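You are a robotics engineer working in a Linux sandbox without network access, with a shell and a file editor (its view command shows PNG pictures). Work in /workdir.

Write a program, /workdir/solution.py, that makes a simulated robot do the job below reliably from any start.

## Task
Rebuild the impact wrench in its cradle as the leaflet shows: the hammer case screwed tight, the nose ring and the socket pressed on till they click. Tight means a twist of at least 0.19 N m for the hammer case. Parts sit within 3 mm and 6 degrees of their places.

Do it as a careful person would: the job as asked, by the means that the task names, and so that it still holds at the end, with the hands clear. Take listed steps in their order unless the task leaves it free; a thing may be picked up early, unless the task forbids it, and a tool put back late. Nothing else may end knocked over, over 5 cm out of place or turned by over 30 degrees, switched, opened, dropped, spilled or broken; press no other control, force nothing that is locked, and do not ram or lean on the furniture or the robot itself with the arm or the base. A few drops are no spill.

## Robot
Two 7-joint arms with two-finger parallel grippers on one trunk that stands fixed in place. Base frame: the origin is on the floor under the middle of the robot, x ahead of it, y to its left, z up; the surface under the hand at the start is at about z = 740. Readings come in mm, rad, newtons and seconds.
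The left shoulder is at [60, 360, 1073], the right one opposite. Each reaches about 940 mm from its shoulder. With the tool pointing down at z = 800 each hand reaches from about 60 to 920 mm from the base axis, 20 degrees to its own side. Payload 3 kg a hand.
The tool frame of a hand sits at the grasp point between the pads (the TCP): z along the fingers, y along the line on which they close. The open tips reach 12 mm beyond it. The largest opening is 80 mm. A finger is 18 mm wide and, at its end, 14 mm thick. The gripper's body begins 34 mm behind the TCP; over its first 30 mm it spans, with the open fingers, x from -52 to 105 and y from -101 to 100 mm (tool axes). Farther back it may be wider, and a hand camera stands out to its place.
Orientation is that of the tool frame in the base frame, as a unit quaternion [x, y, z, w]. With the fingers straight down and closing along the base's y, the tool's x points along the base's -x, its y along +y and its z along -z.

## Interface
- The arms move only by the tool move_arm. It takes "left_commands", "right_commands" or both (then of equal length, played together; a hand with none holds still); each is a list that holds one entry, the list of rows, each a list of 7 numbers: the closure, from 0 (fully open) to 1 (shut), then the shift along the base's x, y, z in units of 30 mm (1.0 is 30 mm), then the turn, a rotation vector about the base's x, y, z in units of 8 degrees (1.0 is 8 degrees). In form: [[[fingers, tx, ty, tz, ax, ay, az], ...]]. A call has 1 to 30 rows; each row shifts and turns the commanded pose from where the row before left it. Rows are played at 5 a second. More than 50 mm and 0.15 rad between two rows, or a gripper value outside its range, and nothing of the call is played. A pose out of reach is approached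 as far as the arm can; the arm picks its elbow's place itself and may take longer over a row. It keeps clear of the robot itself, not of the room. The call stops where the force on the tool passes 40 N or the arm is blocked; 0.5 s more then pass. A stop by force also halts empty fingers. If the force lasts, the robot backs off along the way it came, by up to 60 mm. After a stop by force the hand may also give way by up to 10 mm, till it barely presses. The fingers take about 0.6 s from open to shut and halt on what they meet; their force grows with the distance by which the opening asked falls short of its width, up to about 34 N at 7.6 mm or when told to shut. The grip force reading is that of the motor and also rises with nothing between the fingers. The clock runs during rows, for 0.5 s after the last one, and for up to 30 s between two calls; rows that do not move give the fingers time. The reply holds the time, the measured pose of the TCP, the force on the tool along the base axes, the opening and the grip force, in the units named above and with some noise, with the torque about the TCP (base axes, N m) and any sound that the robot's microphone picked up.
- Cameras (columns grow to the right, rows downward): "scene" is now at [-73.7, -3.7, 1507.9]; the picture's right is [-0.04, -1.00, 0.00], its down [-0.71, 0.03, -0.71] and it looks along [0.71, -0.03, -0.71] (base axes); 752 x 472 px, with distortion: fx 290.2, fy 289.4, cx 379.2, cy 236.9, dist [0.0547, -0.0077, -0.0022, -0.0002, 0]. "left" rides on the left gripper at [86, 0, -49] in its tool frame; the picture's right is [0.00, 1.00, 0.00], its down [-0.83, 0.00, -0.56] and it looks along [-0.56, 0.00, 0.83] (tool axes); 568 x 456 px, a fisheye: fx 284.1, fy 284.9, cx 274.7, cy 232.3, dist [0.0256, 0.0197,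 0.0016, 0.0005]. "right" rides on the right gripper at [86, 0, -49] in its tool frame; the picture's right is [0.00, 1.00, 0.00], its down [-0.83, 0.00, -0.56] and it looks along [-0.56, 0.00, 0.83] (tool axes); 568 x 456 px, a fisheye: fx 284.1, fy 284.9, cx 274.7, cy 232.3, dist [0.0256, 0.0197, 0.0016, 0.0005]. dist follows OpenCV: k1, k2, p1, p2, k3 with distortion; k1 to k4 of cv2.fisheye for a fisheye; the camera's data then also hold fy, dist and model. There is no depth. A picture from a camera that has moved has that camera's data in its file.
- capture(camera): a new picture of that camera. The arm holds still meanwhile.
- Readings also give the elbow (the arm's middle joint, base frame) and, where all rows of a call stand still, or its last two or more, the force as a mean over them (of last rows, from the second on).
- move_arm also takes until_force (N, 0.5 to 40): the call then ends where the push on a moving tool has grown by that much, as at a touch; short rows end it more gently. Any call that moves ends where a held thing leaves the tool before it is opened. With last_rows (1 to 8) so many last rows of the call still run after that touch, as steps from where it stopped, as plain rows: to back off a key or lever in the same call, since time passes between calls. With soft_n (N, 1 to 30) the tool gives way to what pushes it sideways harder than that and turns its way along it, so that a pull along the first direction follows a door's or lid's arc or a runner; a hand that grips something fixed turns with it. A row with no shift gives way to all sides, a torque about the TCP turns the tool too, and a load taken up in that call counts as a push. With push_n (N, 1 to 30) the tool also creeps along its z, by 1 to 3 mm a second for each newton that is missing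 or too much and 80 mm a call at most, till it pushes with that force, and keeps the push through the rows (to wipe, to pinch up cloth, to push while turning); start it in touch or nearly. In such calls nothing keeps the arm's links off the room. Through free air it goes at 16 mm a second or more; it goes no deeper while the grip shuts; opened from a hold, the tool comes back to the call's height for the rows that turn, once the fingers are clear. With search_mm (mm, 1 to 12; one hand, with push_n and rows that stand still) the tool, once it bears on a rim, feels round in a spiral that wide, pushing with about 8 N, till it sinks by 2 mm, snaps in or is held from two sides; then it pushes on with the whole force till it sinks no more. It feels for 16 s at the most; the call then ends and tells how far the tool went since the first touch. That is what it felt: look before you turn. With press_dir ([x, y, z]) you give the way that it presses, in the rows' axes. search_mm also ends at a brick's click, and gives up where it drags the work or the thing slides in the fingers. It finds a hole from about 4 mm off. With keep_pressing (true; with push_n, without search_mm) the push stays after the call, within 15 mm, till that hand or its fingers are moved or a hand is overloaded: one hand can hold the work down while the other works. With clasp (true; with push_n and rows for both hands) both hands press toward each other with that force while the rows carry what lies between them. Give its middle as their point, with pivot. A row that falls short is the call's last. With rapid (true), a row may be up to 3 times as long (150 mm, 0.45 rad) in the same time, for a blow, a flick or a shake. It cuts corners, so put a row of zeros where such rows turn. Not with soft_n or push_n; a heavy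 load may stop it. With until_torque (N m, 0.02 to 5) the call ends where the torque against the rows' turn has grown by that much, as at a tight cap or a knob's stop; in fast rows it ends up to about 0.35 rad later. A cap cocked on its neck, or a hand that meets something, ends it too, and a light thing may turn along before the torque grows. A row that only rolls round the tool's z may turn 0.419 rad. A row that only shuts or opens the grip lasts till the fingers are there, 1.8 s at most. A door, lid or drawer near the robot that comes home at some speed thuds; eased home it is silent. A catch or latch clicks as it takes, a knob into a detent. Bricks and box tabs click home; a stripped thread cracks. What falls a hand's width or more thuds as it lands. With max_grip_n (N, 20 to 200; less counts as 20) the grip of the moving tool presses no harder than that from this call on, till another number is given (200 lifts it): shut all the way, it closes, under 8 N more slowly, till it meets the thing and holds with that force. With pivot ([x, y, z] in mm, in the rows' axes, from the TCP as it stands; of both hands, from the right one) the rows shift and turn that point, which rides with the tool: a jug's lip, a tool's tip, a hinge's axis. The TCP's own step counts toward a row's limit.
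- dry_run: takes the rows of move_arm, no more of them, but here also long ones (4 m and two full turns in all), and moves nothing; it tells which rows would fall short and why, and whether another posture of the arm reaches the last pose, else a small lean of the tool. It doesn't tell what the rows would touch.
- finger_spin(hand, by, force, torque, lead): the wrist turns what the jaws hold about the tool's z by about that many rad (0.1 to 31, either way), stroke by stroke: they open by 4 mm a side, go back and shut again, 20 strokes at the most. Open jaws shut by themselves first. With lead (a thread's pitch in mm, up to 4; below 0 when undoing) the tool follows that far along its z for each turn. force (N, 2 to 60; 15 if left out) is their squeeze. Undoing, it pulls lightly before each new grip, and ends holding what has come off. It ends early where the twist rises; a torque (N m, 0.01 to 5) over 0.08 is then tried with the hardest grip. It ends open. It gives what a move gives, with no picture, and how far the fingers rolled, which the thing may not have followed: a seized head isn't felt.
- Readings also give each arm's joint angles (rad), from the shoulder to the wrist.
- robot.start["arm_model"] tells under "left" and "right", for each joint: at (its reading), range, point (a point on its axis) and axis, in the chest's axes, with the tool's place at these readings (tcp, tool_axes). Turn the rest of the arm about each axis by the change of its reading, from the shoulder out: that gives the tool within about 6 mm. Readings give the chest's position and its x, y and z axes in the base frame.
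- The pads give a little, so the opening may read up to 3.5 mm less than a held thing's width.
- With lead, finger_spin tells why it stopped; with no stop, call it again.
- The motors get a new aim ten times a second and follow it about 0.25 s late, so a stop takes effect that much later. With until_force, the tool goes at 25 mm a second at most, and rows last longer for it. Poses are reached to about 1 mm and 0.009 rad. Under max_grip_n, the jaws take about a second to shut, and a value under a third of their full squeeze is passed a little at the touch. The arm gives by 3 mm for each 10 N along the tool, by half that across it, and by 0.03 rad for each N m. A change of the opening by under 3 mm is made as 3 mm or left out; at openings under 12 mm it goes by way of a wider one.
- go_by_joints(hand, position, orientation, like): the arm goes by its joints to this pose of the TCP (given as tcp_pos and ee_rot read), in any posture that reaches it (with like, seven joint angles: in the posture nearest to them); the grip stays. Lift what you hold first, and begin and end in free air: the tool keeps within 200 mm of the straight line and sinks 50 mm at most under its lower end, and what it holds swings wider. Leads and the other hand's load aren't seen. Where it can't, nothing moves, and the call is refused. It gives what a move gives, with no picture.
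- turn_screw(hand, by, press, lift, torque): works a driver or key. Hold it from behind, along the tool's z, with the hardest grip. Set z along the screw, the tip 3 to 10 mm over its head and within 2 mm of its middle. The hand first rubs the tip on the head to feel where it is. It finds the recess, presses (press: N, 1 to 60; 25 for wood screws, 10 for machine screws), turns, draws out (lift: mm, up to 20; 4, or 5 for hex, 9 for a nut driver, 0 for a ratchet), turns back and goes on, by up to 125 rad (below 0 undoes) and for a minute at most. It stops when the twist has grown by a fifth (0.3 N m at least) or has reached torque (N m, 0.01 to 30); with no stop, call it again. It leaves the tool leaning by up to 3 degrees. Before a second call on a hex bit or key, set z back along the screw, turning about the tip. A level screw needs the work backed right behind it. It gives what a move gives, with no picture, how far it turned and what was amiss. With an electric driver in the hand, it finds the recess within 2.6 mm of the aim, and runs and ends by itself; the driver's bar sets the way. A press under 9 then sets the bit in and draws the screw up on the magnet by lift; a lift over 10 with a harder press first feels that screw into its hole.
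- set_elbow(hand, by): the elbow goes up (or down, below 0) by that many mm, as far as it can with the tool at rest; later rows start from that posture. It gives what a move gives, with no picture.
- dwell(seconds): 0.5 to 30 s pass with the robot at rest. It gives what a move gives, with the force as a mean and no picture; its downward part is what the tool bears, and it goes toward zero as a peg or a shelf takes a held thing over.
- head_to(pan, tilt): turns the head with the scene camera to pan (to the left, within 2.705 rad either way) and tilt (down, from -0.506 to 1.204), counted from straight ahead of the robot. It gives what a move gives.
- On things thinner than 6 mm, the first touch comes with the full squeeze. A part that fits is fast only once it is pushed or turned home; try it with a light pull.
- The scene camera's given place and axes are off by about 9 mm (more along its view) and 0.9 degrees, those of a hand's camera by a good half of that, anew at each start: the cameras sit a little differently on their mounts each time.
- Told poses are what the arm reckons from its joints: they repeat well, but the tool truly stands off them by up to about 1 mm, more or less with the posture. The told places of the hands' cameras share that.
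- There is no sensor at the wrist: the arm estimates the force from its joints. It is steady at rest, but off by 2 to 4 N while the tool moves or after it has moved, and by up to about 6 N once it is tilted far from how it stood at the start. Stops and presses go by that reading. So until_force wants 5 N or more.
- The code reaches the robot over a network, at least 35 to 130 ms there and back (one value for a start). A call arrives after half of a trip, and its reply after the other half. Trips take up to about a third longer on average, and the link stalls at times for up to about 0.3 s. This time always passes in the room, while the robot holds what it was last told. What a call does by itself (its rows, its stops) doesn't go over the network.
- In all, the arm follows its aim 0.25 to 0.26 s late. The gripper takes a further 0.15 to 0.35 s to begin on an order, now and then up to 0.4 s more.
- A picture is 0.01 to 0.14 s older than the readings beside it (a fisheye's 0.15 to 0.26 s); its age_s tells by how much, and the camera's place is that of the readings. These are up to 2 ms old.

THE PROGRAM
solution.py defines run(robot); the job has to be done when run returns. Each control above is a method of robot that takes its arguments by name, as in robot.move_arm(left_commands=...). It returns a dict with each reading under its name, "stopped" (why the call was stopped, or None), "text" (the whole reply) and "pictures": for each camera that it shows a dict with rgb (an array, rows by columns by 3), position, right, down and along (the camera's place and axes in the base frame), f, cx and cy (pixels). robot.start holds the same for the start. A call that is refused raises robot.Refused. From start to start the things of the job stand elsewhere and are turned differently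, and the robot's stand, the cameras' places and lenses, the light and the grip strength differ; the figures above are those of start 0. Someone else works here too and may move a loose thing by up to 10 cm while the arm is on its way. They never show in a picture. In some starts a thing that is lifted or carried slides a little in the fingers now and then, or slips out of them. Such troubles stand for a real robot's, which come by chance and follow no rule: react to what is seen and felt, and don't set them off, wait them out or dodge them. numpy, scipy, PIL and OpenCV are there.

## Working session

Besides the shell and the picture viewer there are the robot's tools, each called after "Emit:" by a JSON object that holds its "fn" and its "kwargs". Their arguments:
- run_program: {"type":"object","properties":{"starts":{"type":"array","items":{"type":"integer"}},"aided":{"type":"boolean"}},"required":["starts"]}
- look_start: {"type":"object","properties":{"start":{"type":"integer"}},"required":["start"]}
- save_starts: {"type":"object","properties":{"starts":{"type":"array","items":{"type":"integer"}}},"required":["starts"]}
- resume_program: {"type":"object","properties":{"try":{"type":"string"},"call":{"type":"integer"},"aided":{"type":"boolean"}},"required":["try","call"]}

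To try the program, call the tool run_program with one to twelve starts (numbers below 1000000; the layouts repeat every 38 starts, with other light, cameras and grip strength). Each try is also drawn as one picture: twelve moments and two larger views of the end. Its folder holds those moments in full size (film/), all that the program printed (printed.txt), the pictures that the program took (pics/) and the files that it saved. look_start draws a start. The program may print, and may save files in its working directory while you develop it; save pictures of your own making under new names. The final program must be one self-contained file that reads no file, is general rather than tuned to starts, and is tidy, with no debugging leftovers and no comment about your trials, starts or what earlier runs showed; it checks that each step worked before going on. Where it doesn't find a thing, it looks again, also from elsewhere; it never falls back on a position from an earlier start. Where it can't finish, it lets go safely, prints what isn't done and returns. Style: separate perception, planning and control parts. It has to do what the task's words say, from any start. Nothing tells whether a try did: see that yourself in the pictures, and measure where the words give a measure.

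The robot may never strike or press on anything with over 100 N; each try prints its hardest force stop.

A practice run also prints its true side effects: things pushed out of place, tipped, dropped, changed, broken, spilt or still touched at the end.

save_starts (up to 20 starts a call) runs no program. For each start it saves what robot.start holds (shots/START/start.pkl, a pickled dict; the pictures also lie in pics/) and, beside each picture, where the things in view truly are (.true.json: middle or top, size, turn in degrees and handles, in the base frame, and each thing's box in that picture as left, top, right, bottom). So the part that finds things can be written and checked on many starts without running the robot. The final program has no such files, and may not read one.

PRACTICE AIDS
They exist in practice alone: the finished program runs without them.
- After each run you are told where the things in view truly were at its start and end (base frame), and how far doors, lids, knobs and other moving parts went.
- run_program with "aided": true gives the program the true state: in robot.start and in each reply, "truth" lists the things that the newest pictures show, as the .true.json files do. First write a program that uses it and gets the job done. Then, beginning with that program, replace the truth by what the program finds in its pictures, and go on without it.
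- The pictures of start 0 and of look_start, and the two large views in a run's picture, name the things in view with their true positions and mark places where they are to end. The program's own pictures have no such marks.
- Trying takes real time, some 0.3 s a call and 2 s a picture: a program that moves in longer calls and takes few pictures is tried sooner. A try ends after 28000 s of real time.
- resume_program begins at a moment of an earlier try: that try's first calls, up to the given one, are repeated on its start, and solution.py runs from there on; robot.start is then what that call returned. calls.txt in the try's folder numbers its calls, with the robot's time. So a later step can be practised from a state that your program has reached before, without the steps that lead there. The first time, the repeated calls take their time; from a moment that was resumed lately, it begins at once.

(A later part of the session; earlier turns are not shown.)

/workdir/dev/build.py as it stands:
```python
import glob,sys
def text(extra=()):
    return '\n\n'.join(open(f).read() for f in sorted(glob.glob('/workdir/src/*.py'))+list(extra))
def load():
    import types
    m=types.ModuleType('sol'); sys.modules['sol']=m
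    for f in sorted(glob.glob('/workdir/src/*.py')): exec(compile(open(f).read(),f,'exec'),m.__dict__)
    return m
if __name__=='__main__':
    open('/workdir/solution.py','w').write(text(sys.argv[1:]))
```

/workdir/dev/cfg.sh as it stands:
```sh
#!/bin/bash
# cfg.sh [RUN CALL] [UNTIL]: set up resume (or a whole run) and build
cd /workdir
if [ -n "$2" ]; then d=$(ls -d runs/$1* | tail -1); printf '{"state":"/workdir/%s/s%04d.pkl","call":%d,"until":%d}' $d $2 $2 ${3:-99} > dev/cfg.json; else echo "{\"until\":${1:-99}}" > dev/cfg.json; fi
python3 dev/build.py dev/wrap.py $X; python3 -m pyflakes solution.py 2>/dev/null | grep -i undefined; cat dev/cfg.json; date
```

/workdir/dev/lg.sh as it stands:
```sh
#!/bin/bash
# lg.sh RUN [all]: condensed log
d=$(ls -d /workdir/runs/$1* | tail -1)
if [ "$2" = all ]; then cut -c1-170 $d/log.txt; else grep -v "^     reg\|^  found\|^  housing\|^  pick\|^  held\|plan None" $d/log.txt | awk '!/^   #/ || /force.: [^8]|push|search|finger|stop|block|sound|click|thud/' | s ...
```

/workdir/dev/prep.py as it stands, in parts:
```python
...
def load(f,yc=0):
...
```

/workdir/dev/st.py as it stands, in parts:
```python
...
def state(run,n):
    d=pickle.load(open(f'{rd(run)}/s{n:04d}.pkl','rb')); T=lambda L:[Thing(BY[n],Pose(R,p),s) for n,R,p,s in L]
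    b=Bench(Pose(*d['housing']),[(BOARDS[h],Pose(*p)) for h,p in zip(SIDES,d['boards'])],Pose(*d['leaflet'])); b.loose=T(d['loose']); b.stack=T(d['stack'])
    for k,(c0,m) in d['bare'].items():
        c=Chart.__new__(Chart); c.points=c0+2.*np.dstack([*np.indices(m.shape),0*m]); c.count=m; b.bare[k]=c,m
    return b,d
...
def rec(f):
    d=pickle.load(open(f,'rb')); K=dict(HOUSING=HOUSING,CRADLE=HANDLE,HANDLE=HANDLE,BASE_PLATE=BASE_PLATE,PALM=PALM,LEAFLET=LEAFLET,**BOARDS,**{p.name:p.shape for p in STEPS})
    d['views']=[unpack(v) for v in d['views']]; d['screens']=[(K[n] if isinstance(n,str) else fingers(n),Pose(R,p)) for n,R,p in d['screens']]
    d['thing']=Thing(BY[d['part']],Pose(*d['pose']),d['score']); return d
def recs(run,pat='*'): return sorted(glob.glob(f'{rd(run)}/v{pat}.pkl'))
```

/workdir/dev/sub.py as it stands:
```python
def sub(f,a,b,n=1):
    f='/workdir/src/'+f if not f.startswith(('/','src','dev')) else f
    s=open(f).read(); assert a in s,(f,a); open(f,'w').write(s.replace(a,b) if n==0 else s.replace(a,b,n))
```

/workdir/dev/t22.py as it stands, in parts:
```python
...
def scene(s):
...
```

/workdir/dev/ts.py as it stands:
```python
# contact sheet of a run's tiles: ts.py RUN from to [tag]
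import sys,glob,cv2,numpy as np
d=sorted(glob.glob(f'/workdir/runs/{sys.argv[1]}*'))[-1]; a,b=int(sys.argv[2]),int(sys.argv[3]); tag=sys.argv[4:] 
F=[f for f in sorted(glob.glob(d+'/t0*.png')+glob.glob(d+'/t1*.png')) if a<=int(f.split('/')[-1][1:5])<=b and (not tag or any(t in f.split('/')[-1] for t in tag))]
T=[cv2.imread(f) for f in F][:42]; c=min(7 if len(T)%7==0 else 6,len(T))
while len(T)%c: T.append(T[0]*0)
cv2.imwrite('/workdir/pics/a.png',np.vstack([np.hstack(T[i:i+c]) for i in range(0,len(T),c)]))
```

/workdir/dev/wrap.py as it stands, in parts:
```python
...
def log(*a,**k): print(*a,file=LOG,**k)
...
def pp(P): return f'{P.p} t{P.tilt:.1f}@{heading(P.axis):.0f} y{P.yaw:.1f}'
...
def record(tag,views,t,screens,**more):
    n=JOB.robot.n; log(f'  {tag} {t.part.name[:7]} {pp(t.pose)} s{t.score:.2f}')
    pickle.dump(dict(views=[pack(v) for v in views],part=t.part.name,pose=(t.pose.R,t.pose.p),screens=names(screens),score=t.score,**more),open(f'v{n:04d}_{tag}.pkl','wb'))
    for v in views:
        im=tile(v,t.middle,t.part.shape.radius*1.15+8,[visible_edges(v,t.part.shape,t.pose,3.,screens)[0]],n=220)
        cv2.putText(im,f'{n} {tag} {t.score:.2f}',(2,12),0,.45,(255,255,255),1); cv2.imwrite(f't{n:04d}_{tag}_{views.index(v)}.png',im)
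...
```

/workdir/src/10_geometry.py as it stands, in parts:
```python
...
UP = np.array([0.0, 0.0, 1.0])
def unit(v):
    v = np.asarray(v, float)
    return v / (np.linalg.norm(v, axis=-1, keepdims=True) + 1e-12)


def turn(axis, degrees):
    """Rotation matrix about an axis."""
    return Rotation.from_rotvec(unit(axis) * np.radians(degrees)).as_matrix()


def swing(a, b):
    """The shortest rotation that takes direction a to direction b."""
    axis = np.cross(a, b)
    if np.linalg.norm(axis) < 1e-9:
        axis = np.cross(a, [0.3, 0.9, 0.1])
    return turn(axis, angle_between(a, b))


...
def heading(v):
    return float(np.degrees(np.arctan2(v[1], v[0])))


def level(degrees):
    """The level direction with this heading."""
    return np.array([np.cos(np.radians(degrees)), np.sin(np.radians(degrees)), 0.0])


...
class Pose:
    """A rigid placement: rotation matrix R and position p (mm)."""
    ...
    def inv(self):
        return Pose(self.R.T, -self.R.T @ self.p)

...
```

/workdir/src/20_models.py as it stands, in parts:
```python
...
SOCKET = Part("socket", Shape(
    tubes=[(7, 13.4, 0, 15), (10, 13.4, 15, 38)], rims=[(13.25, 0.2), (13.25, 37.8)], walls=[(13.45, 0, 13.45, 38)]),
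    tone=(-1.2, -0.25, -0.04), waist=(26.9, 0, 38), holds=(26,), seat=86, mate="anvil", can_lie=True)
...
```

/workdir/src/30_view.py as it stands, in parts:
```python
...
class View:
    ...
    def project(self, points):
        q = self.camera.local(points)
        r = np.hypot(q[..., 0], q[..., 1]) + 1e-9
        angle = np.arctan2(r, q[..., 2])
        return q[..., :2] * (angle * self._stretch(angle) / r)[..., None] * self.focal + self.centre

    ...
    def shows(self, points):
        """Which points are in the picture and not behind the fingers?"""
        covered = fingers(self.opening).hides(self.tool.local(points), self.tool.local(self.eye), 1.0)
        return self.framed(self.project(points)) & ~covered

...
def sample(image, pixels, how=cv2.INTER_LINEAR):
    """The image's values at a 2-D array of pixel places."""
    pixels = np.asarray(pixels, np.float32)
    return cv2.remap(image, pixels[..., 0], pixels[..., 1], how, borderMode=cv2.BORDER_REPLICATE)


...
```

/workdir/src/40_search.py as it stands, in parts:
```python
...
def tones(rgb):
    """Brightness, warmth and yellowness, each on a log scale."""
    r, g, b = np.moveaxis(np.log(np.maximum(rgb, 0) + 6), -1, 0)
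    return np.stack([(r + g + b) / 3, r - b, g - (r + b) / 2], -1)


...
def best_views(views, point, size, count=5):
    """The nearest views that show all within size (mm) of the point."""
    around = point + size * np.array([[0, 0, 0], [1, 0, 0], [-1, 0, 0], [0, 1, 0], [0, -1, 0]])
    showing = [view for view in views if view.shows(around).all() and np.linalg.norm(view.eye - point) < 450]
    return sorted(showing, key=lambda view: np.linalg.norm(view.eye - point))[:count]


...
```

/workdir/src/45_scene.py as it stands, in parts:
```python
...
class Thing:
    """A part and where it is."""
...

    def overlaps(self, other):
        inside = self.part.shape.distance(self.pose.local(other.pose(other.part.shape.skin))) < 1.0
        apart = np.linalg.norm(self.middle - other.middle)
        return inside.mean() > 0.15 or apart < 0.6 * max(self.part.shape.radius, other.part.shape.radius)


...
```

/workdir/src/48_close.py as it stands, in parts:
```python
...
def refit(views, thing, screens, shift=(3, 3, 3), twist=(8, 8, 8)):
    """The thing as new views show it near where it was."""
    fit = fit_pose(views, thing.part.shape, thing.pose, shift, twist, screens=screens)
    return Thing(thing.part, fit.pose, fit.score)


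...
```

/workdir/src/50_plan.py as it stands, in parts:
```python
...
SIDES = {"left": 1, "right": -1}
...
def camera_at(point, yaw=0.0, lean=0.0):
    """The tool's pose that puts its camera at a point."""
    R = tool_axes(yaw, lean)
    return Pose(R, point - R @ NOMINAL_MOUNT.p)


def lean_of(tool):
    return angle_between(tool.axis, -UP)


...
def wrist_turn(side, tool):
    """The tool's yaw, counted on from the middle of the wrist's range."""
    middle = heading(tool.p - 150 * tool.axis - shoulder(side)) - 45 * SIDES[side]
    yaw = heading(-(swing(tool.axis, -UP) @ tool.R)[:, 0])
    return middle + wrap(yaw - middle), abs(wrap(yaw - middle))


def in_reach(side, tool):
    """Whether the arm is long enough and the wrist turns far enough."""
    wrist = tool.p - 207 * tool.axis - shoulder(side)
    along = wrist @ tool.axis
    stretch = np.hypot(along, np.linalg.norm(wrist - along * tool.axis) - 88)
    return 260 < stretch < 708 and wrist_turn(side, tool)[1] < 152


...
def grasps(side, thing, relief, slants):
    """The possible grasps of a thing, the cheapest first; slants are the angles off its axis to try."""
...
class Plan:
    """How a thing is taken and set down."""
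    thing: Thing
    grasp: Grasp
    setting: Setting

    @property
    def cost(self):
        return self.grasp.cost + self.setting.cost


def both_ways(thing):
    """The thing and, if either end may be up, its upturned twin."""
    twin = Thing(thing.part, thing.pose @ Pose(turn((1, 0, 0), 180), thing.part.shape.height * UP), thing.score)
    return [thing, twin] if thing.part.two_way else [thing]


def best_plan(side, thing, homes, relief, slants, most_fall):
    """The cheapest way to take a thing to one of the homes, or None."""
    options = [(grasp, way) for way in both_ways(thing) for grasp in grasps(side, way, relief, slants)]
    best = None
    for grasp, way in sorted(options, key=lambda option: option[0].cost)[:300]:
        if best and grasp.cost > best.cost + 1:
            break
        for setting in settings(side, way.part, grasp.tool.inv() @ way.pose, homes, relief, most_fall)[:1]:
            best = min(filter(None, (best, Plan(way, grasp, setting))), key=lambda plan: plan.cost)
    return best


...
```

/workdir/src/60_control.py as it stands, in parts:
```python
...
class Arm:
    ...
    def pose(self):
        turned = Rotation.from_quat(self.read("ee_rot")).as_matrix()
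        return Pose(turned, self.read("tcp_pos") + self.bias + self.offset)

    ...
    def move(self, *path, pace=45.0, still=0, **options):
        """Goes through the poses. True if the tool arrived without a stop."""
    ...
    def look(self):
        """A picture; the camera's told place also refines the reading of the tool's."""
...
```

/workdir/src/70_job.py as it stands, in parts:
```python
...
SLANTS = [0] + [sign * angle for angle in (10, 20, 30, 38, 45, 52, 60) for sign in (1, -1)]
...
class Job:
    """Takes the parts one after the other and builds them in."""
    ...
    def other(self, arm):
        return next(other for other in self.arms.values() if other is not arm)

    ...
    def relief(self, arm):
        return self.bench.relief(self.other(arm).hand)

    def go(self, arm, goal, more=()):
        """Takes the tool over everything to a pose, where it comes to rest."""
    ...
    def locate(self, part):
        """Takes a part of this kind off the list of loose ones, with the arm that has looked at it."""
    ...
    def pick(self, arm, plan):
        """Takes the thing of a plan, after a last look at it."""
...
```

```bash
cd /workdir && dev/lg.sh 021 all | grep -v "reg " | cut -c1-160 | head -70
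```

```text
STEP 13 thrust washer call 366 t=207s cpu=1
   #367 move_a r18  [ 707.1 -263.   816.3] F[ 1.3  0.2 -0.7] w79.5  
  MISHAP the right hand did not get to where it was sent
STEP 13 thrust washer call 367 t=209s cpu=1
   #368 move_a r14  [ 575.9 -135.3  920.6] F[ 1.8 -0.2  0.5] w79.5  
   #370 move_a r18  [ 575.7 -400.6  920.8] F[0.2 0.9 0.6] w79.5  
   #372 move_a r18  [ 560.5 -414.1  920.2] F[ 0.7 -0.2 -0.1] w79.5  
   #374 move_a r14  [ 640.6 -243.4  920.2] F[-0.7 -0.2  0.5] w79.5  
   #376 move_a r15  [ 760.  -393.8  920.4] F[-0.8  0.5  0.4] w79.5  
   #378 move_a r14  [ 821.8 -212.2  936.2] F[-0.2 -1.8 -0.9] w79.5  
   #380 move_a r16  [ 795.4 -400.3  944.2] F[0.5 0.2 0.5] w79.5  
   #382 move_a r18  [ 837.8 -135.2  952.4] F[ 1.4  0.9 -0.5] w79.5  
   #384 move_a r13  [ 745.1 -215.1  920.4] F[0.4 0.2 0.6] w79.5  
   #386 move_a r13  [ 579.8 -230.7  920.4] F[ 0.1  0.2 -0.9] w79.5  
   #388 move_a r16  [601.7 -59.3 920.6] F[-0.7 -0.4  0.3] w79.5  
   #390 move_a r14  [688.6 -94.7 920.3] F[-0.8 -0.4 -0.7] w79.5  
  found thrust washer [ 710. -262.  759.] t1 s0.70
   #392 move_a r14  [ 709.9 -262.2  824.3] F[-0.3 -0.3 -0.4] w79.5  
   #394 move_a r18  [ 710.4 -262.2  824.2] F[ 0.1 -0.3 -1. ] w79.5  
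  rec thrust  [ 709.72 -261.79  757.04] t0.0@-129 y-180.0 s0.62
  plan cost 4.3 grasp [ 709.72 -261.79  764.04] lean 0 yaw 51 home [665.24   1.37 878.47] t0.0@0 y-179.9 fall 5.6
   #396 move_a r12  [ 710.7 -262.5  813.8] F[1.1 0.  0.5] w42.6  
  pick thrust  [ 709.61 -262.07  757.04] t0.0@-152 y-180.0 s0.64
   #398 move_a r15 {'until_force': 8} [ 709.5 -262.3  763.5] F[0.2 0.2 1.2] w42.6  
   #399 move_a r4  [ 709.5 -262.2  763.5] F[0.2 0.2 1.2] w28.6  
   #400 move_a r19  [664.6   1.4 936.3] F[ 0.8 -0.1  0.3] w28.6  
  held thrust  [664.23   1.87 929.97] t0.8@-109 y-179.6 s0.49
     slid [-0.12  0.02 -0.06] [-0.02 -0.53 -0.01]
   #403 move_a r6  [665.6   1.6 924.5] F[ 1.2 -0.4  0.1] w28.6  
   #404 move_a r4  [665.6   0.5 924.7] F[1.6 0.  0. ] w28.6  
   #405 move_a r30 {'until_force': 6} [665.4   1.2 888.5] F[-0.5  0.2  0.5] w28.6  
   #406 move_a r4  [665.5   1.2 887.3] F[-0.6  0.2  0.2] w35.6  
   #407 move_a r9  [666.5   0.8 937.4] F[-0.2 -0.7  1. ] w35.6  
  seated thrust  [665.37   1.62 878.33] t0.0@84 y-179.9 s0.16
     off [ 0.14  0.25 -0.13]
   #410 move_a r8  [665.3   0.6 946. ] F[0.9 0.1 0.4] w79.9  
   #412 move_a r18  [665.2   0.6 946. ] F[ 0.2 -0.5  1.6] w79.9  
  seated thrust  [665.17   1.64 878.66] t0.0@111 y-179.9 s0.10
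     off [-0.06  0.27  0.19]
  rec thrust  [674.64   8.03 904.17] t48.4@94 y91.5 s0.29
  MISHAP the thrust washer is not seen in its place
STEP 13 thrust washer call 413 t=260s cpu=11
   #414 move_a r26  [ 575.4 -135.5  920. ] F[ 0.4 -0.7  0.1] w79.9  
   #416 move_a r18  [ 575.4 -399.6  920.2] F[0.3 0.4 0. ] w79.9  
   #418 move_a r18  [ 559.9 -413.6  920.1] F[-1.   1.3 -0.1] w79.9  
   #420 move_a r14  [ 639.6 -242.8  920.1] F[-0.3 -1.1  1.3] w79.9  
   #422 move_a r15  [ 759.4 -393.6  920.1] F[-0.4 -0.7  0.7] w79.9  
   #424 move_a r14  [ 820.8 -212.   935.9] F[ 2.  -0.4  0.1] w79.9  
   #426 move_a r16  [ 795.3 -400.5  944.2] F[ 0.5  0.7 -0.2] w79.9  
   #428 move_a r18  [ 837.2 -134.9  952.7] F[ 1.6  0.9 -0.2] w79.9  
   #430 move_a r13  [ 744.7 -216.2  920.3] F[ 0.1  0.5 -0.6] w79.9  
   #432 move_a r13  [ 578.9 -230.8  920. ] F[ 1.2 -0.9  0.6] w79.9  
   #434 move_a r16  [601.  -59.8 919.9] F[-1.2 -0.7 -0.1] w79.9  
   #436 move_a r15  [688.2 -96.1 920.3] F[ 0.4 -0.1 -0.4] w79.9  
  found thrust washer [488. -85. 754.] t54 s0.44
   #438 move_a r15  [488.4 -86.5 819.3] F[ 0.9 -0.2 -0.1] w79.9  
   #440 move_a r18  [488.4 -84.9 819.6] F[-0.3  0.2  1.2] w79.9  
  rec thrust  [488.54 -95.94 752.9 ] t55.9@179 y179.8 s0.34
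  plan cost 6.1 grasp [482.74 -95.88 756.83] lean 18 yaw 179 home [665.24   1.37 878.47] t0.0@0 y45.1 fall 3.8
   #442 move_a r14  [467.7 -95.8 803.7] F[ 1.5 -0.1  0.3] w43.0  
  pick thrust  [487.04 -95.32 752.9 ] t55.9@179 y179.8 s0.15
  MISHAP the thrust washer has moved
STEP 13 thrust washer call 443 t=292s cpu=18
   #444 move_a r22  [486.4 -95.6 819.7] F[ 0.4 -0.5 -0.2] w79.9  
   #446 move_a r18  [486.3 -95.9 819.2] F[0.1 0.1 1. ] w79.9  
  rec thrust  [488.51 -97.11 753.09] t57.0@180 y179.9 s0.34
  plan cost 6.1 grasp [482.64 -97.09 756.91] lean 19 yaw 180 home [665.24   1.37 878.47] t0.0@0 y45.1 fall 3.8
   #448 move_a r14  [466.1 -96.8 803.6] F[ 1.2 -0.2  0.2] w43.0  
  pick thrust  [486.73 -96.47 753.09] t57.0@180 y179.9 s0.13
  MISHAP the thrust washer has moved
```

```bash
cd /workdir && cat > dev/x2.py <<'E'
def _fin(job):
    arm,thing=job.locate(SOCKET); w=job.other(arm)
    homes=[Pose(turn(UP,y),job.bench.housing.p+86*UP) for y in range(0,360,15)]
    plan=best_plan(arm.side,thing,homes,job.relief(arm),SLANTS,6)
    job.pick(arm,plan); held=arm.load.pose; s=SIDES[arm.side]
    mid=job.bench.housing.p+(-60,0,200)
    for tilt,dist in ((65,150),(65,115)):
        axis=turn((1,0,0),-s*tilt)@UP   # top toward the holder's side
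        c=[]
        for y in range(0,360,10):
            R=swing(UP,axis)@turn(UP,y); P=Pose(R,mid); tool=P@held.inv()
            if in_reach(arm.side,tool): c.append((lean_of(tool)/30+wrist_turn(arm.side,tool)[1]/150,y,tool))
        tool=min(c)[2]; log('show',pp(tool),lean_of(tool))
        job.go(arm,tool)
        cam=camera_at(mid-dist*axis,90*s,55)
        w.move(cam,still=4)
        record('show',[w.look(),arm.look()],Thing(SOCKET,arm.pose@held),[])
    raise Halt
Job.finish=_fin
E
X=dev/x2.py dev/cfg.sh 017 30
```

```text
{"state":"/workdir/runs/017_start0/s0030.pkl","call":30,"until":99}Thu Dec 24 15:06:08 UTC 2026
```

Emit:
{"fn": "resume_program", "kwargs": {"try": "017_start0", "call": 30}}

```text
start 0: the program ran to its end; ended at 73 s after 18 calls; force stops 0; side effects: iw socket is still touched; picture: runs/022_start0/film.png
truly, at the start (base frame, mm): copper wound stator middle [821.0, 354.0, 762.0], turned -67.0 degrees; magnet rotor middle [582.0, 220.0, 781.0], turned -165.0 degrees; bearing plate middle [687.0, 143.0, 753.0], turned -18.0 degrees; planet carrier middle [576.0, 370.0, 754.0], turned -94.0 degrees; brass planet gear middle [763.0, 331.0, 758.0], turned -86.0 degrees; brass planet gear middle [776.0, 292.0, 758.0], turned -86.0 degrees; brass planet gear middle [769.0, 253.0, 758.0], turned -86.0 degrees; ring gear middle [559.0, 154.0, 752.0], turned 128.0 degrees; cam shaft middle [667.0, 378.0, 769.0], turned -175.0 degrees; brass spring seat middle [638.0, -206.0, 761.0], turned -85.0 degrees; blue spring middle [557.0, -233.0, 751.0], turned -10.0 degrees; impact hammer middle [616.0, -345.0, 764.0], turned -82.0 degrees; winged anvil middle [722.0, -148.0, 768.0], turned -171.0 degrees; white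 thrust washer middle [710.0, -263.0, 758.0], turned -85.0 degrees; hammer case middle [812.0, -188.0, 778.0], turned 1.0 degrees; rubber nose ring middle [791.0, -305.0, 754.0], turned -85.0 degrees
truly, at the end (base frame, mm): copper wound stator middle [821.0, 354.0, 762.0], turned -67.0 degrees; magnet rotor middle [582.0, 220.0, 781.0], turned -165.0 degrees; bearing plate middle [687.0, 143.0, 753.0], turned -18.0 degrees; planet carrier middle [576.0, 370.0, 754.0], turned -94.0 degrees; ring gear middle [559.0, 154.0, 752.0], turned 128.0 degrees; cam shaft middle [667.0, 378.0, 769.0], turned -175.0 degrees; brass spring seat middle [638.0, -206.0, 761.0], turned -85.0 degrees; blue spring middle [557.0, -233.0, 751.0], turned -10.0 degrees; impact hammer middle [616.0, -345.0, 764.0], turned -82.0 degrees; winged anvil middle [722.0, -148.0, 768.0], turned -171.0 degrees; white thrust washer middle [710.0, -263.0, 758.0], turned -85.0 degrees; hammer case middle [812.0, -188.0, 778.0], turned 1.0 degrees; rubber nose ring middle [791.0, -305.0, 754.0], turned -85.0 degrees; black nut socket middle [607.0, -16.0, 1024.0], turned 152.0 degrees; stripped wrench body middle [733.0, 0.0, 805.0], turned -90.0 degrees; service cradle middle [740.0, 0.0, 767.0], turned -90.0 degrees
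```

```bash
cd /workdir && dev/lg.sh 022 all | grep -v "reg " | cut -c1-160 | head -40; python3 dev/ts.py 022 0 99
```

```text
   #31 move_a l28  [657.2 166.3 890.4] F[ 4.1 -0.9  0.6] w79.8  
   #32 move_a r20  [ 743.  -391.8  830. ] F[0.6 0.5 1. ] w79.9  
   #34 move_a r22  [ 743.4 -391.9  830.1] F[-0.5 -1.1  1.2] w79.9  
  rec socket [ 737.3  -408.82  754.49] t90.1@72 y71.8 s0.60
  plan cost 7.1 grasp [ 747.29 -378.61  764.52] lean 30 yaw 72 home [665.18   1.21 900.77] t0.0@0 y45.0 fall 0.0
   #36 move_a r17  [ 754.7 -355.4  807.8] F[-0.4 -0.5  2.3] w39.9  
  pick socket [ 737.52 -409.03  754.49] t90.1@72 y71.8 s0.73
   #38 move_a r15 {'until_force': 8} [ 747.8 -379.9  765.2] F[0.7 0.4 2.6] w39.9  
   #39 move_a r4  [ 747.9 -379.9  765. ] F[0.8 0.3 2.7] w27.3  
show [ 598.13  -23.68 1035.65] t144.3@17 y105.9 35.65766187031065
   #40 move_a r30  [628.6 -94.7 982.5] F[ 2.1 -1.  -0.4] w27.3  
   #41 move_a r10  [ 598.6  -23.8 1036.2] F[ 1.4 -0.4  0.5] w27.3  
   #42 move_a l8  [606.1  47.4 993.2] F[ 4.  -1.4  1.7] w79.8  
  show socket [ 605.92    1.43 1015.51] t65.0@-90 y-49.9 s1.00
show [ 598.13  -23.68 1035.65] t144.3@17 y105.9 35.65766187031065
   #45 move_a r7  [ 599.2  -23.4 1036.2] F[ 1.8 -1.4  0.7] w27.3  
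   #46 move_a l5  [ 606.6   15.2 1008.8] F[ 3.3 -2.2  2.1] w79.8  
  show socket [ 606.59    1.88 1015.6 ] t65.0@-90 y-49.9 s1.00
END call 48 t=18s cpu=2
stack
```

View /workdir/pics/a.png

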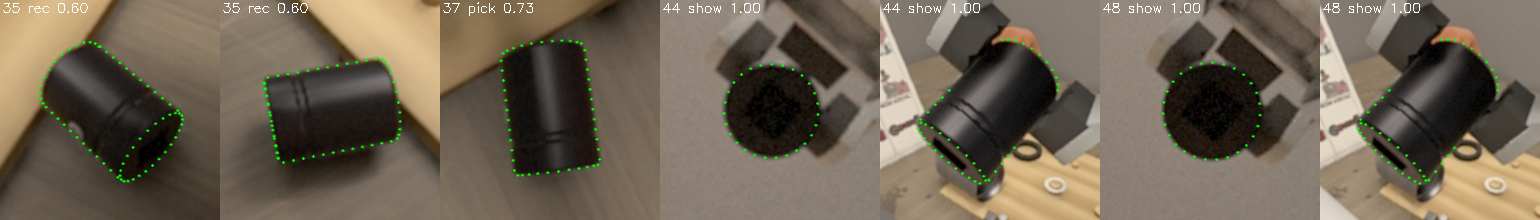

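```bash
cd /workdir/dev && cat > t34.py <<'E'
from st import *
T=[]
for f in recs(sys.argv[1],sys.argv[2] if len(sys.argv)>2 else '*'):
    d=rec(f); c=d['thing'].middle; s=26
    for v in d['views']:
        z=unit(c-v.eye); x=unit(np.cross(z,UP)); y=np.cross(z,x); a=np.linspace(-s,s,360)
        raw=sample(v.smooth,v.project(c+a[None,:,None]*x+a[:,None,None]*y),cv2.INTER_CUBIC)[...,::-1].clip(0)
        print(raw[180,100:260:10].mean(-1).round())
        T.append((255*(raw/70.).clip(0,1)**.6).astype(np.uint8))
while len(T)%4: T.append(T[0]*0)
cv2.imwrite('/workdir/pics/a.png',np.vstack([np.hstack(T[i:i+4]) for i in range(0,len(T),4)]))
E
python3 t34.py 022
```

```text
[ 9.  8.  8.  8. 10. 13. 20. 26. 30. 14. 17. 24. 17. 17. 12. 10.]
[21. 18. 19. 11. 13. 13. 12. 11. 10. 11. 11. 10. 10. 10. 10.  9.]
[ 6.  5.  4.  4.  4.  6. 15. 27. 37. 32. 19. 11. 10.  9.  7.  5.]
[8. 6. 3. 3. 0. 1. 1. 0. 1. 3. 2. 3. 1. 1. 1. 3.]
[54. 43. 46. 85. 50. 31. 40. 27. 20. 17. 13.  9.  7.  6.  6.  4.]
[4. 7. 2. 0. 2. 1. 2. 1. 2. 4. 3. 1. 2. 0. 1. 3.]
[54. 40. 47. 80. 41. 32. 37. 23. 16. 13. 10.  6.  6.  5.  5.  5.]
```

View /workdir/pics/a.png

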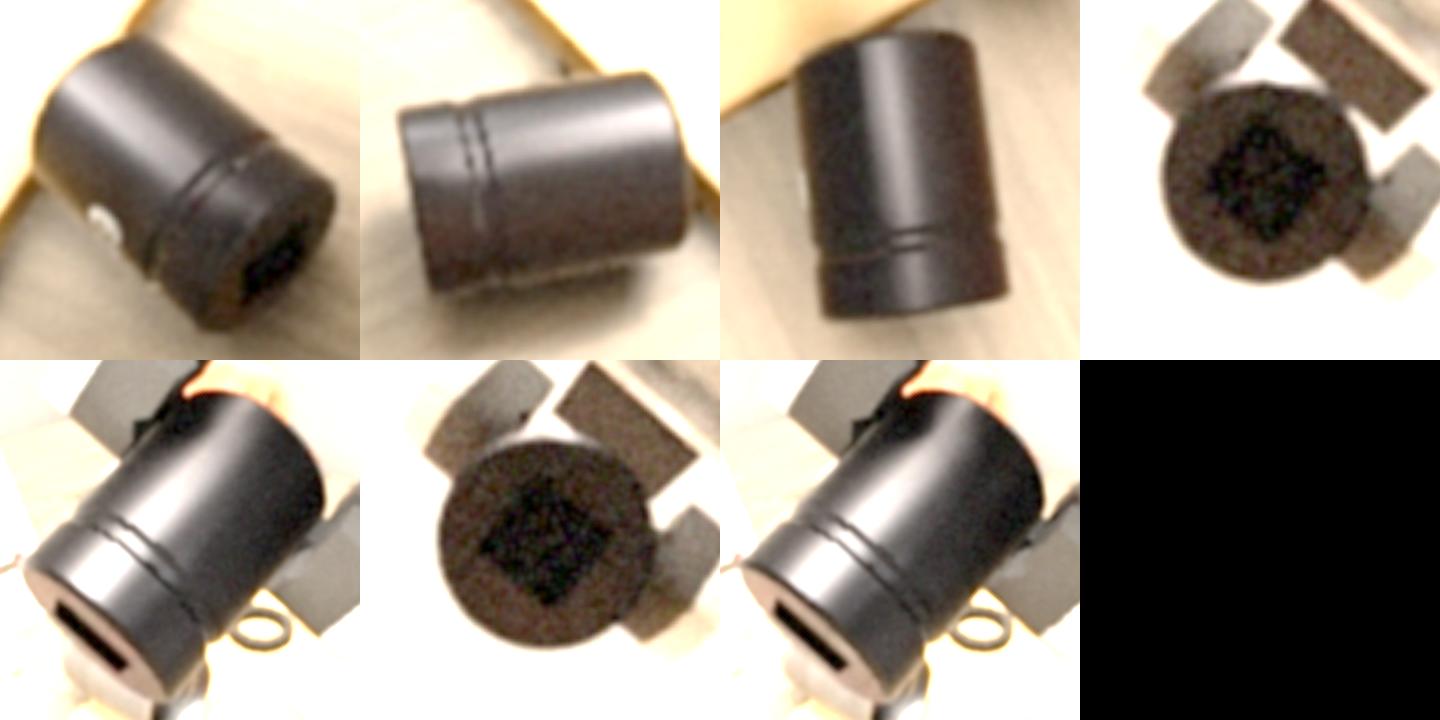

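```bash
cd /workdir/dev && cat sv.py t22.py | head -50; cat > t35.py <<'E'
from st import *
def unwrap(views,pose):
    out=[]
    z=np.arange(0,38.1,.25); a=np.arange(0,360,2.); n=np.array([level(x) for x in a])
    P=pose(13.4*n[:,None]+z[:,None]*UP)
    for v in views:
        ok=(np.sum((n@pose.R.T)*unit(v.eye-P[:,76]),1)>.3)
        im=np.log(sample(v.smooth,v.project(P),cv2.INTER_CUBIC).mean(-1).clip(0)+6)
        r=im-cv2.GaussianBlur(im,(0,0),sigmaX=6,sigmaY=.01); out.append(np.c_[(im-1.8)*90,128+r*400]*ok[:,None])
        print(np.round(r[ok].mean(0)[24:60:2]*100).astype(int),np.round(r[ok].mean(0)[::-1][24:60:2]*100).astype(int))
    return np.hstack(out).clip(0,255).astype(np.uint8)
T=[unwrap(d['views'],d['thing'].pose) for d in map(rec,recs('022','003*'))]
cv2.imwrite('/workdir/pics/a.png',cv2.resize(np.hstack(T),None,fx=1.6,fy=1.6))
E
python3 t35.py
```

```text
from env import *

LEFT=['stator','rotor','plate','carrier','planet','ring gear','cam shaft']; RIGHT=['seat','spring','hammer','anvil','washer','case','nose ring','socket']
def survey(s):
    f=sorted(glob.glob(f'/workdir/runs/*_start{s}/survey.pkl'))[-1]; D=pickle.load(open(f,'rb')); yc=D['yc']; out={}
    C=pickle.load(open(f+'.cal','rb')) if os.path.exists(f+'.cal') else {}
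    for h,box in(('left',(470,950,int(yc)-50,int(yc)+550)),('right',(470,950,int(yc)-550,int(yc)+50))):
        V=[View(dict(d['pic'],rgb=cv2.imdecode(d['pic']['rgb'],1)),d['opening'],NOMINAL_MOUNT) for d in D['views'] if d['cam']==h]
        if h not in C:
            m,z=calibrate(V,box,740); C[h]=(m.R,m.p,z,[(v.tool.R,v.tool.p) for v in V]); pickle.dump(C,open(f+'.cal','wb'))
        R,p,z,T=C[h]
        for v,t in zip(V,T): v.tool=Pose(*t); v.remount(Pose(R,p))
        out[h]=(V,z,box)
    return out,yc
def show(V,shape,pose,n=200,screens=()):
    c=pose(shape.skin.mean(0)); s=np.linalg.norm(pose(shape.skin)-c,axis=1).max()*1.05+1
    return [tile(v,c,s,visible_edges(v,shape,pose,2.,screens)[0],n=n) for v in V]
from sv import *
TN={'stator':'copper wound stator','rotor':'magnet rotor','planet gear':'brass planet gear','spring seat':'brass spring seat','spring':'blue spring','hammer':'impact hammer','anvil':'winged anvil','thrust washer':'white thrust washer','nose ring':'rubber nose ring'}
def scene(s):
    D,yc=survey(s); C=[]; B=[]
    H=Pose(None,(665,round(yc/50)*50,TABLE+RIM_HEIGHT)); box={'left':(484,1000,yc+20,yc+560),'right':(484,1000,yc-560,yc-20)}
    for h in D:
        V,z,_=D[h]
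        for v in V: v.tool=v.tool.shifted((0,0,TABLE-z)); v.camera=v.camera.shifted((0,0,TABLE-z)); v.eye=v.camera.p; v.table_tone=0
        tone=Chart(V,(480,880,*box[h][2:]),TABLE).table_tone()
        for v in V: v.table_tone=tone
        c=Chart(V,box[h],TABLE+6); C.append(c); f=find_board(V,c,BOARDS[h]); B.append((BOARDS[h],f.pose))
    L=find_leaflet(C,H)
    return {h:D[h][0] for h in D},H,B,L,box
if __name__=='__main__':
  for s in map(int,sys.argv[1:]):
    D,H,B,L,box=scene(s); print(s,'leaflet',L.p,round(heading(L.R[:,1])-90)); T=truth(s); keep=[]
    for h,wanted in(('left',STEPS[:9]),('right',STEPS[9:])):
        t0=time.time(); c=Chart(D[h],box[h],TABLE+13); odd=oddness(c,B,[(CRADLE,H),(HOUSING,H),(LEAFLET,L)])
        F=find_parts(D[h],c,odd,wanted); o=[]; keep+=[(f.part.name,f.pose.R,f.pose.p) for f in F]
        for f in F:
            ts=[t for t in T if t['name']==TN.get(f.part.name,f.part.name)]
            if not ts: o.append(f'socket {f.middle.round()} t{f.pose.tilt:.0f} {f.score:.2f}'); continue
            t=min(ts,key=lambda t:np.linalg.norm(f.middle-t['centre'])); e=f.middle-t['centre']
            o.append(f"{f.part.name[:6]} {f.score:.2f}"+(f" !!{e.round()} t{f.pose.tilt:.0f}/{t['tilt']}" if np.linalg.norm(e)>3 or abs(f.pose.tilt-t['tilt'])>4 else ''))
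        print(f'  {time.time()-t0:.0f}s','MISSING' if len(F)<len(wanted) else '',' | '.join(o))
    pickle.dump(dict(H=H.p,B=[(b.R,b.p) for _,b in B],L=(L.R,L.p),things=keep),open(f'/workdir/dev/scene{s}.pkl','wb'))
[  1   0   0   1   2   3   6   8   5  -5 -17 -16  -5   4   6   4   3   1] [ 0  0  0  0  1  1  0  0  0  0  0  0  0 -1 -2 -3 -3 -2]
[  0   1   2   2   1  -2   1   6   5  -4 -15 -12   1   5   4   2   1   1] [-1 -1  0  0  0  0  0  0  0 -1  0  0  0  0  0  1  1  1]
[ 1  0 -1 -1  0  0 -1  2  3 -1 -7 -4  0  0  1  0  0  2] [-1  0  1  0  0  1  1 -1 -2 -1  0  1  0  1  1  0  0  0]
```

View /workdir/pics/a.png

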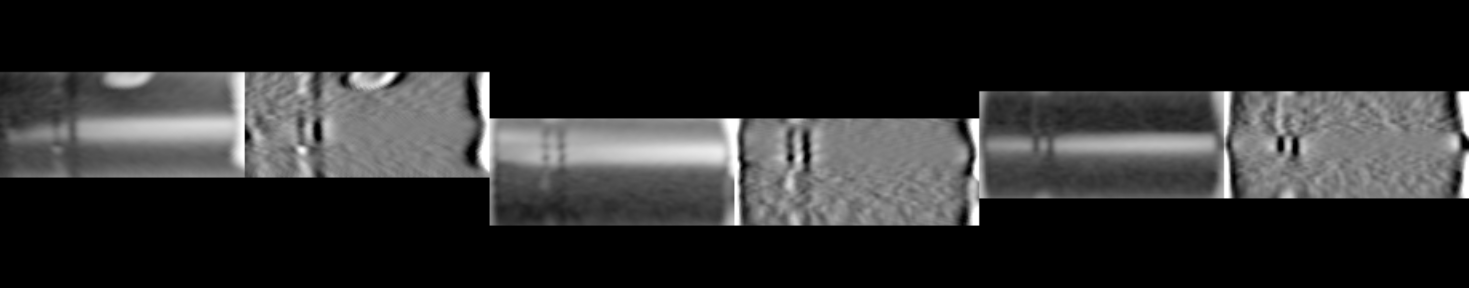

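```bash
cd /workdir && cat >> src/48_close.py <<'E'


def brightness(view, points):
    """The brightness, on a log scale, at a 2-D array of points."""
    return tones(sample(view.smooth, view.project(points), cv2.INTER_CUBIC))[..., 0]


def groove_strength(views, pose):
    """How strongly the socket's side is ringed where the groove near its drive end would be."""
    outward = np.array([level(angle) for angle in range(0, 360, 3)])
    points, ridges = pose(13.4 * outward[:, None] + np.arange(4.5, 15.6, 0.5)[:, None] * UP), [0.0]
    for view in views:
        shade = cv2.blur(brightness(view, points), (1, 5))
        ridge = (shade - cv2.blur(shade, (9, 1)))[:, 7:-7]
        facing = np.sum(outward @ pose.R.T * unit(view.eye - points[:, 11]), 1) > 0.35
        ridges += list(np.minimum(ridge.std(1), 0.15)[facing & view.shows(points[:, 11])])
    return np.mean(ridges)


def drive_end_first(views, socket):
    """The socket with its axis starting from the drive end."""
    return max(socket, socket.upturned, key=lambda way: groove_strength(views, way.pose))


def square_turn(views, pose):
    """The turn (degrees) of the dark square hole in the socket's underside, and how clear it is (0 to 1)."""
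    angles = np.radians(np.arange(0, 360, 3))
    circle = np.c_[np.cos(angles), np.sin(angles), 0 * angles]
    points = pose(np.arange(6.5, 8.6, 0.25)[:, None, None] * circle)
    shade = np.mean([sample(view.smooth, view.project(points)).mean((0, 2)) for view in views], 0)
    wave = np.mean(shade * np.exp(4j * angles))
    return np.degrees(np.angle(wave)) / 4, 2 * abs(wave) ** 2 / (shade.var() + 1e-6)
E
python3 - <<'E'
import sys; sys.path.insert(0,'dev')
from sub import sub
sub('45_scene.py','''    def overlaps(self, other):''','''    @property
    def upturned(self):
        return Thing(self.part, self.pose @ Pose(turn((1, 0, 0), 180), self.part.shape.height * UP), self.score)

    def overlaps(self, other):''')
sub('50_plan.py','''def both_ways(thing):
    """The thing and, if either end may be up, its upturned twin."""
    twin = Thing(thing.part, thing.pose @ Pose(turn((1, 0, 0), 180), thing.part.shape.height * UP), thing.score)
    return [thing, twin] if thing.part.two_way else [thing]


''','')
sub('50_plan.py','''    options = [(grasp, way) for way in both_ways(thing) for grasp in grasps(side, way, relief, slants)]''','''    ways = [thing] + [thing.upturned] * thing.part.two_way
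    options = [(grasp, way) for way in ways for grasp in grasps(side, way, relief, slants)]''')
E
cat dev/env.py | head -20; python3 dev/build.py; cd dev; cat > t36.py <<'E'
from st import *
import t22
for d in map(rec,recs('022','003*')): print(groove_strength(d['views'],d['thing'].pose),groove_strength(d['views'],d['thing'].upturned.pose))
for d in map(rec,recs('022','004*')):
    t=refit(d['views'],d['thing'],(),(1,1,1),(1,1,1)); print(t.score,t.middle-d['thing'].middle,[square_turn([v],p.pose) for v in d['views'] for p in (t,d['thing'])])
for s in (0,2,3,4,5,6,7,8):
    b,_=state(f'sim{s}_',0); t=[t for t in b.loose if t.part is SOCKET][0]; D=t22.scene(s)[0]; V=best_views(D['right'],t.middle,10,3)
    print(s,t.middle,round(t.pose.tilt),round(heading(t.pose.axis)),round(groove_strength(V,t.pose),3),round(groove_strength(V,t.upturned.pose),3))
E
python3 t36.py
```

```text
import sys; sys.path.insert(0,'/workdir/dev')
import build,pickle,json,time,glob,os
S=build.load(); globals().update({k:v for k,v in S.__dict__.items() if not k.startswith('__')})
np.set_printoptions(precision=2,suppress=True,linewidth=170)
def mkview(d,mount=None): return View(d['pic'],d[d['cam']+'_gripper_width'],mount or NOMINAL_MOUNT)
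def tile(v,c,s,pts=None,n=280,gamma=.65,color=(0,255,0),up=None):
    c=np.array(c,float); z=unit(c-v.eye); x=unit(np.cross(z,UP if up is None else up)); y=np.cross(z,x)
    a=np.linspace(-s,s,n); uv=v.project(c+a[None,:,None]*x+a[:,None,None]*y)
    im=(255*(sample(v.rgb,uv,cv2.INTER_CUBIC)[...,::-1]/255.)**gamma).astype(np.uint8).copy()
    if pts is not None and len(pts):
        d=pts-v.eye; d=d*(np.linalg.norm(c-v.eye)/(d@z))[:,None]; q=(np.c_[d@x,d@y]/s+1)/2*(n-1)
        for p in q: cv2.circle(im,(int(p[0]*8),int(p[1]*8)),6,color,-1,cv2.LINE_AA,3)
    return im
def sheet(tiles,cols,name='a'):
    tiles=list(tiles)
    while len(tiles)%cols: tiles.append(tiles[0]*0)
    cv2.imwrite(f'/workdir/pics/{name}.png',np.vstack([np.hstack(tiles[i:i+cols]) for i in range(0,len(tiles),cols)]))
def truth(s):
    seen={}
    for c in ['scene','left','right']:
0.09797962456075258 0.010320059467545327
0.06433610476299444 0.017458623968361116
0.6307864547647479 [ 0.25  0.27 -0.23] [(np.float64(-2.6365021158727067), np.float64(0.4463985908685826)), (np.float64(-2.3009414221812183), np.float64(0.5939020939766316)), (np.float64(-0.9766850081387053), np.float64(0.4412606040916983)), (np.float64(-0.5600599417826722), np.float64(0.3482693428657493))]
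0.5802733010531774 [ 0.43  0.33 -0.26] [(np.float64(-2.5863375392287304), np.float64(0.33785455338247766)), (np.float64(-0.9867951541172759), np.float64(0.46521392420025764)), (np.float64(-2.132928513450083), np.float64(0.4342309846448226)), (np.float64(-0.3789198184546699), np.float64(0.19478424296427624))]
0 [ 743.02 -390.52  753.69] 89 -109 0.01 0.057
2 [ 709.34 -423.56  753.64] 89 -50 0.018 0.084
3 [ 799.63 -594.29  754.36] 92 -157 0.048 0.03
4 [ 736.14 -357.19  760.01] 66 81 0.026 0.077
5 [ 801.47 -376.05  758.31] 106 -96 0.09 0.013
6 [ 810.35 -365.68  763.13] 92 61 0.023 0.097
7 [ 759.85 -484.91  753.39] 91 170 0.077 0.044
8 [ 771.91 -405.14  753.51] 92 60 0.075 0.02
```

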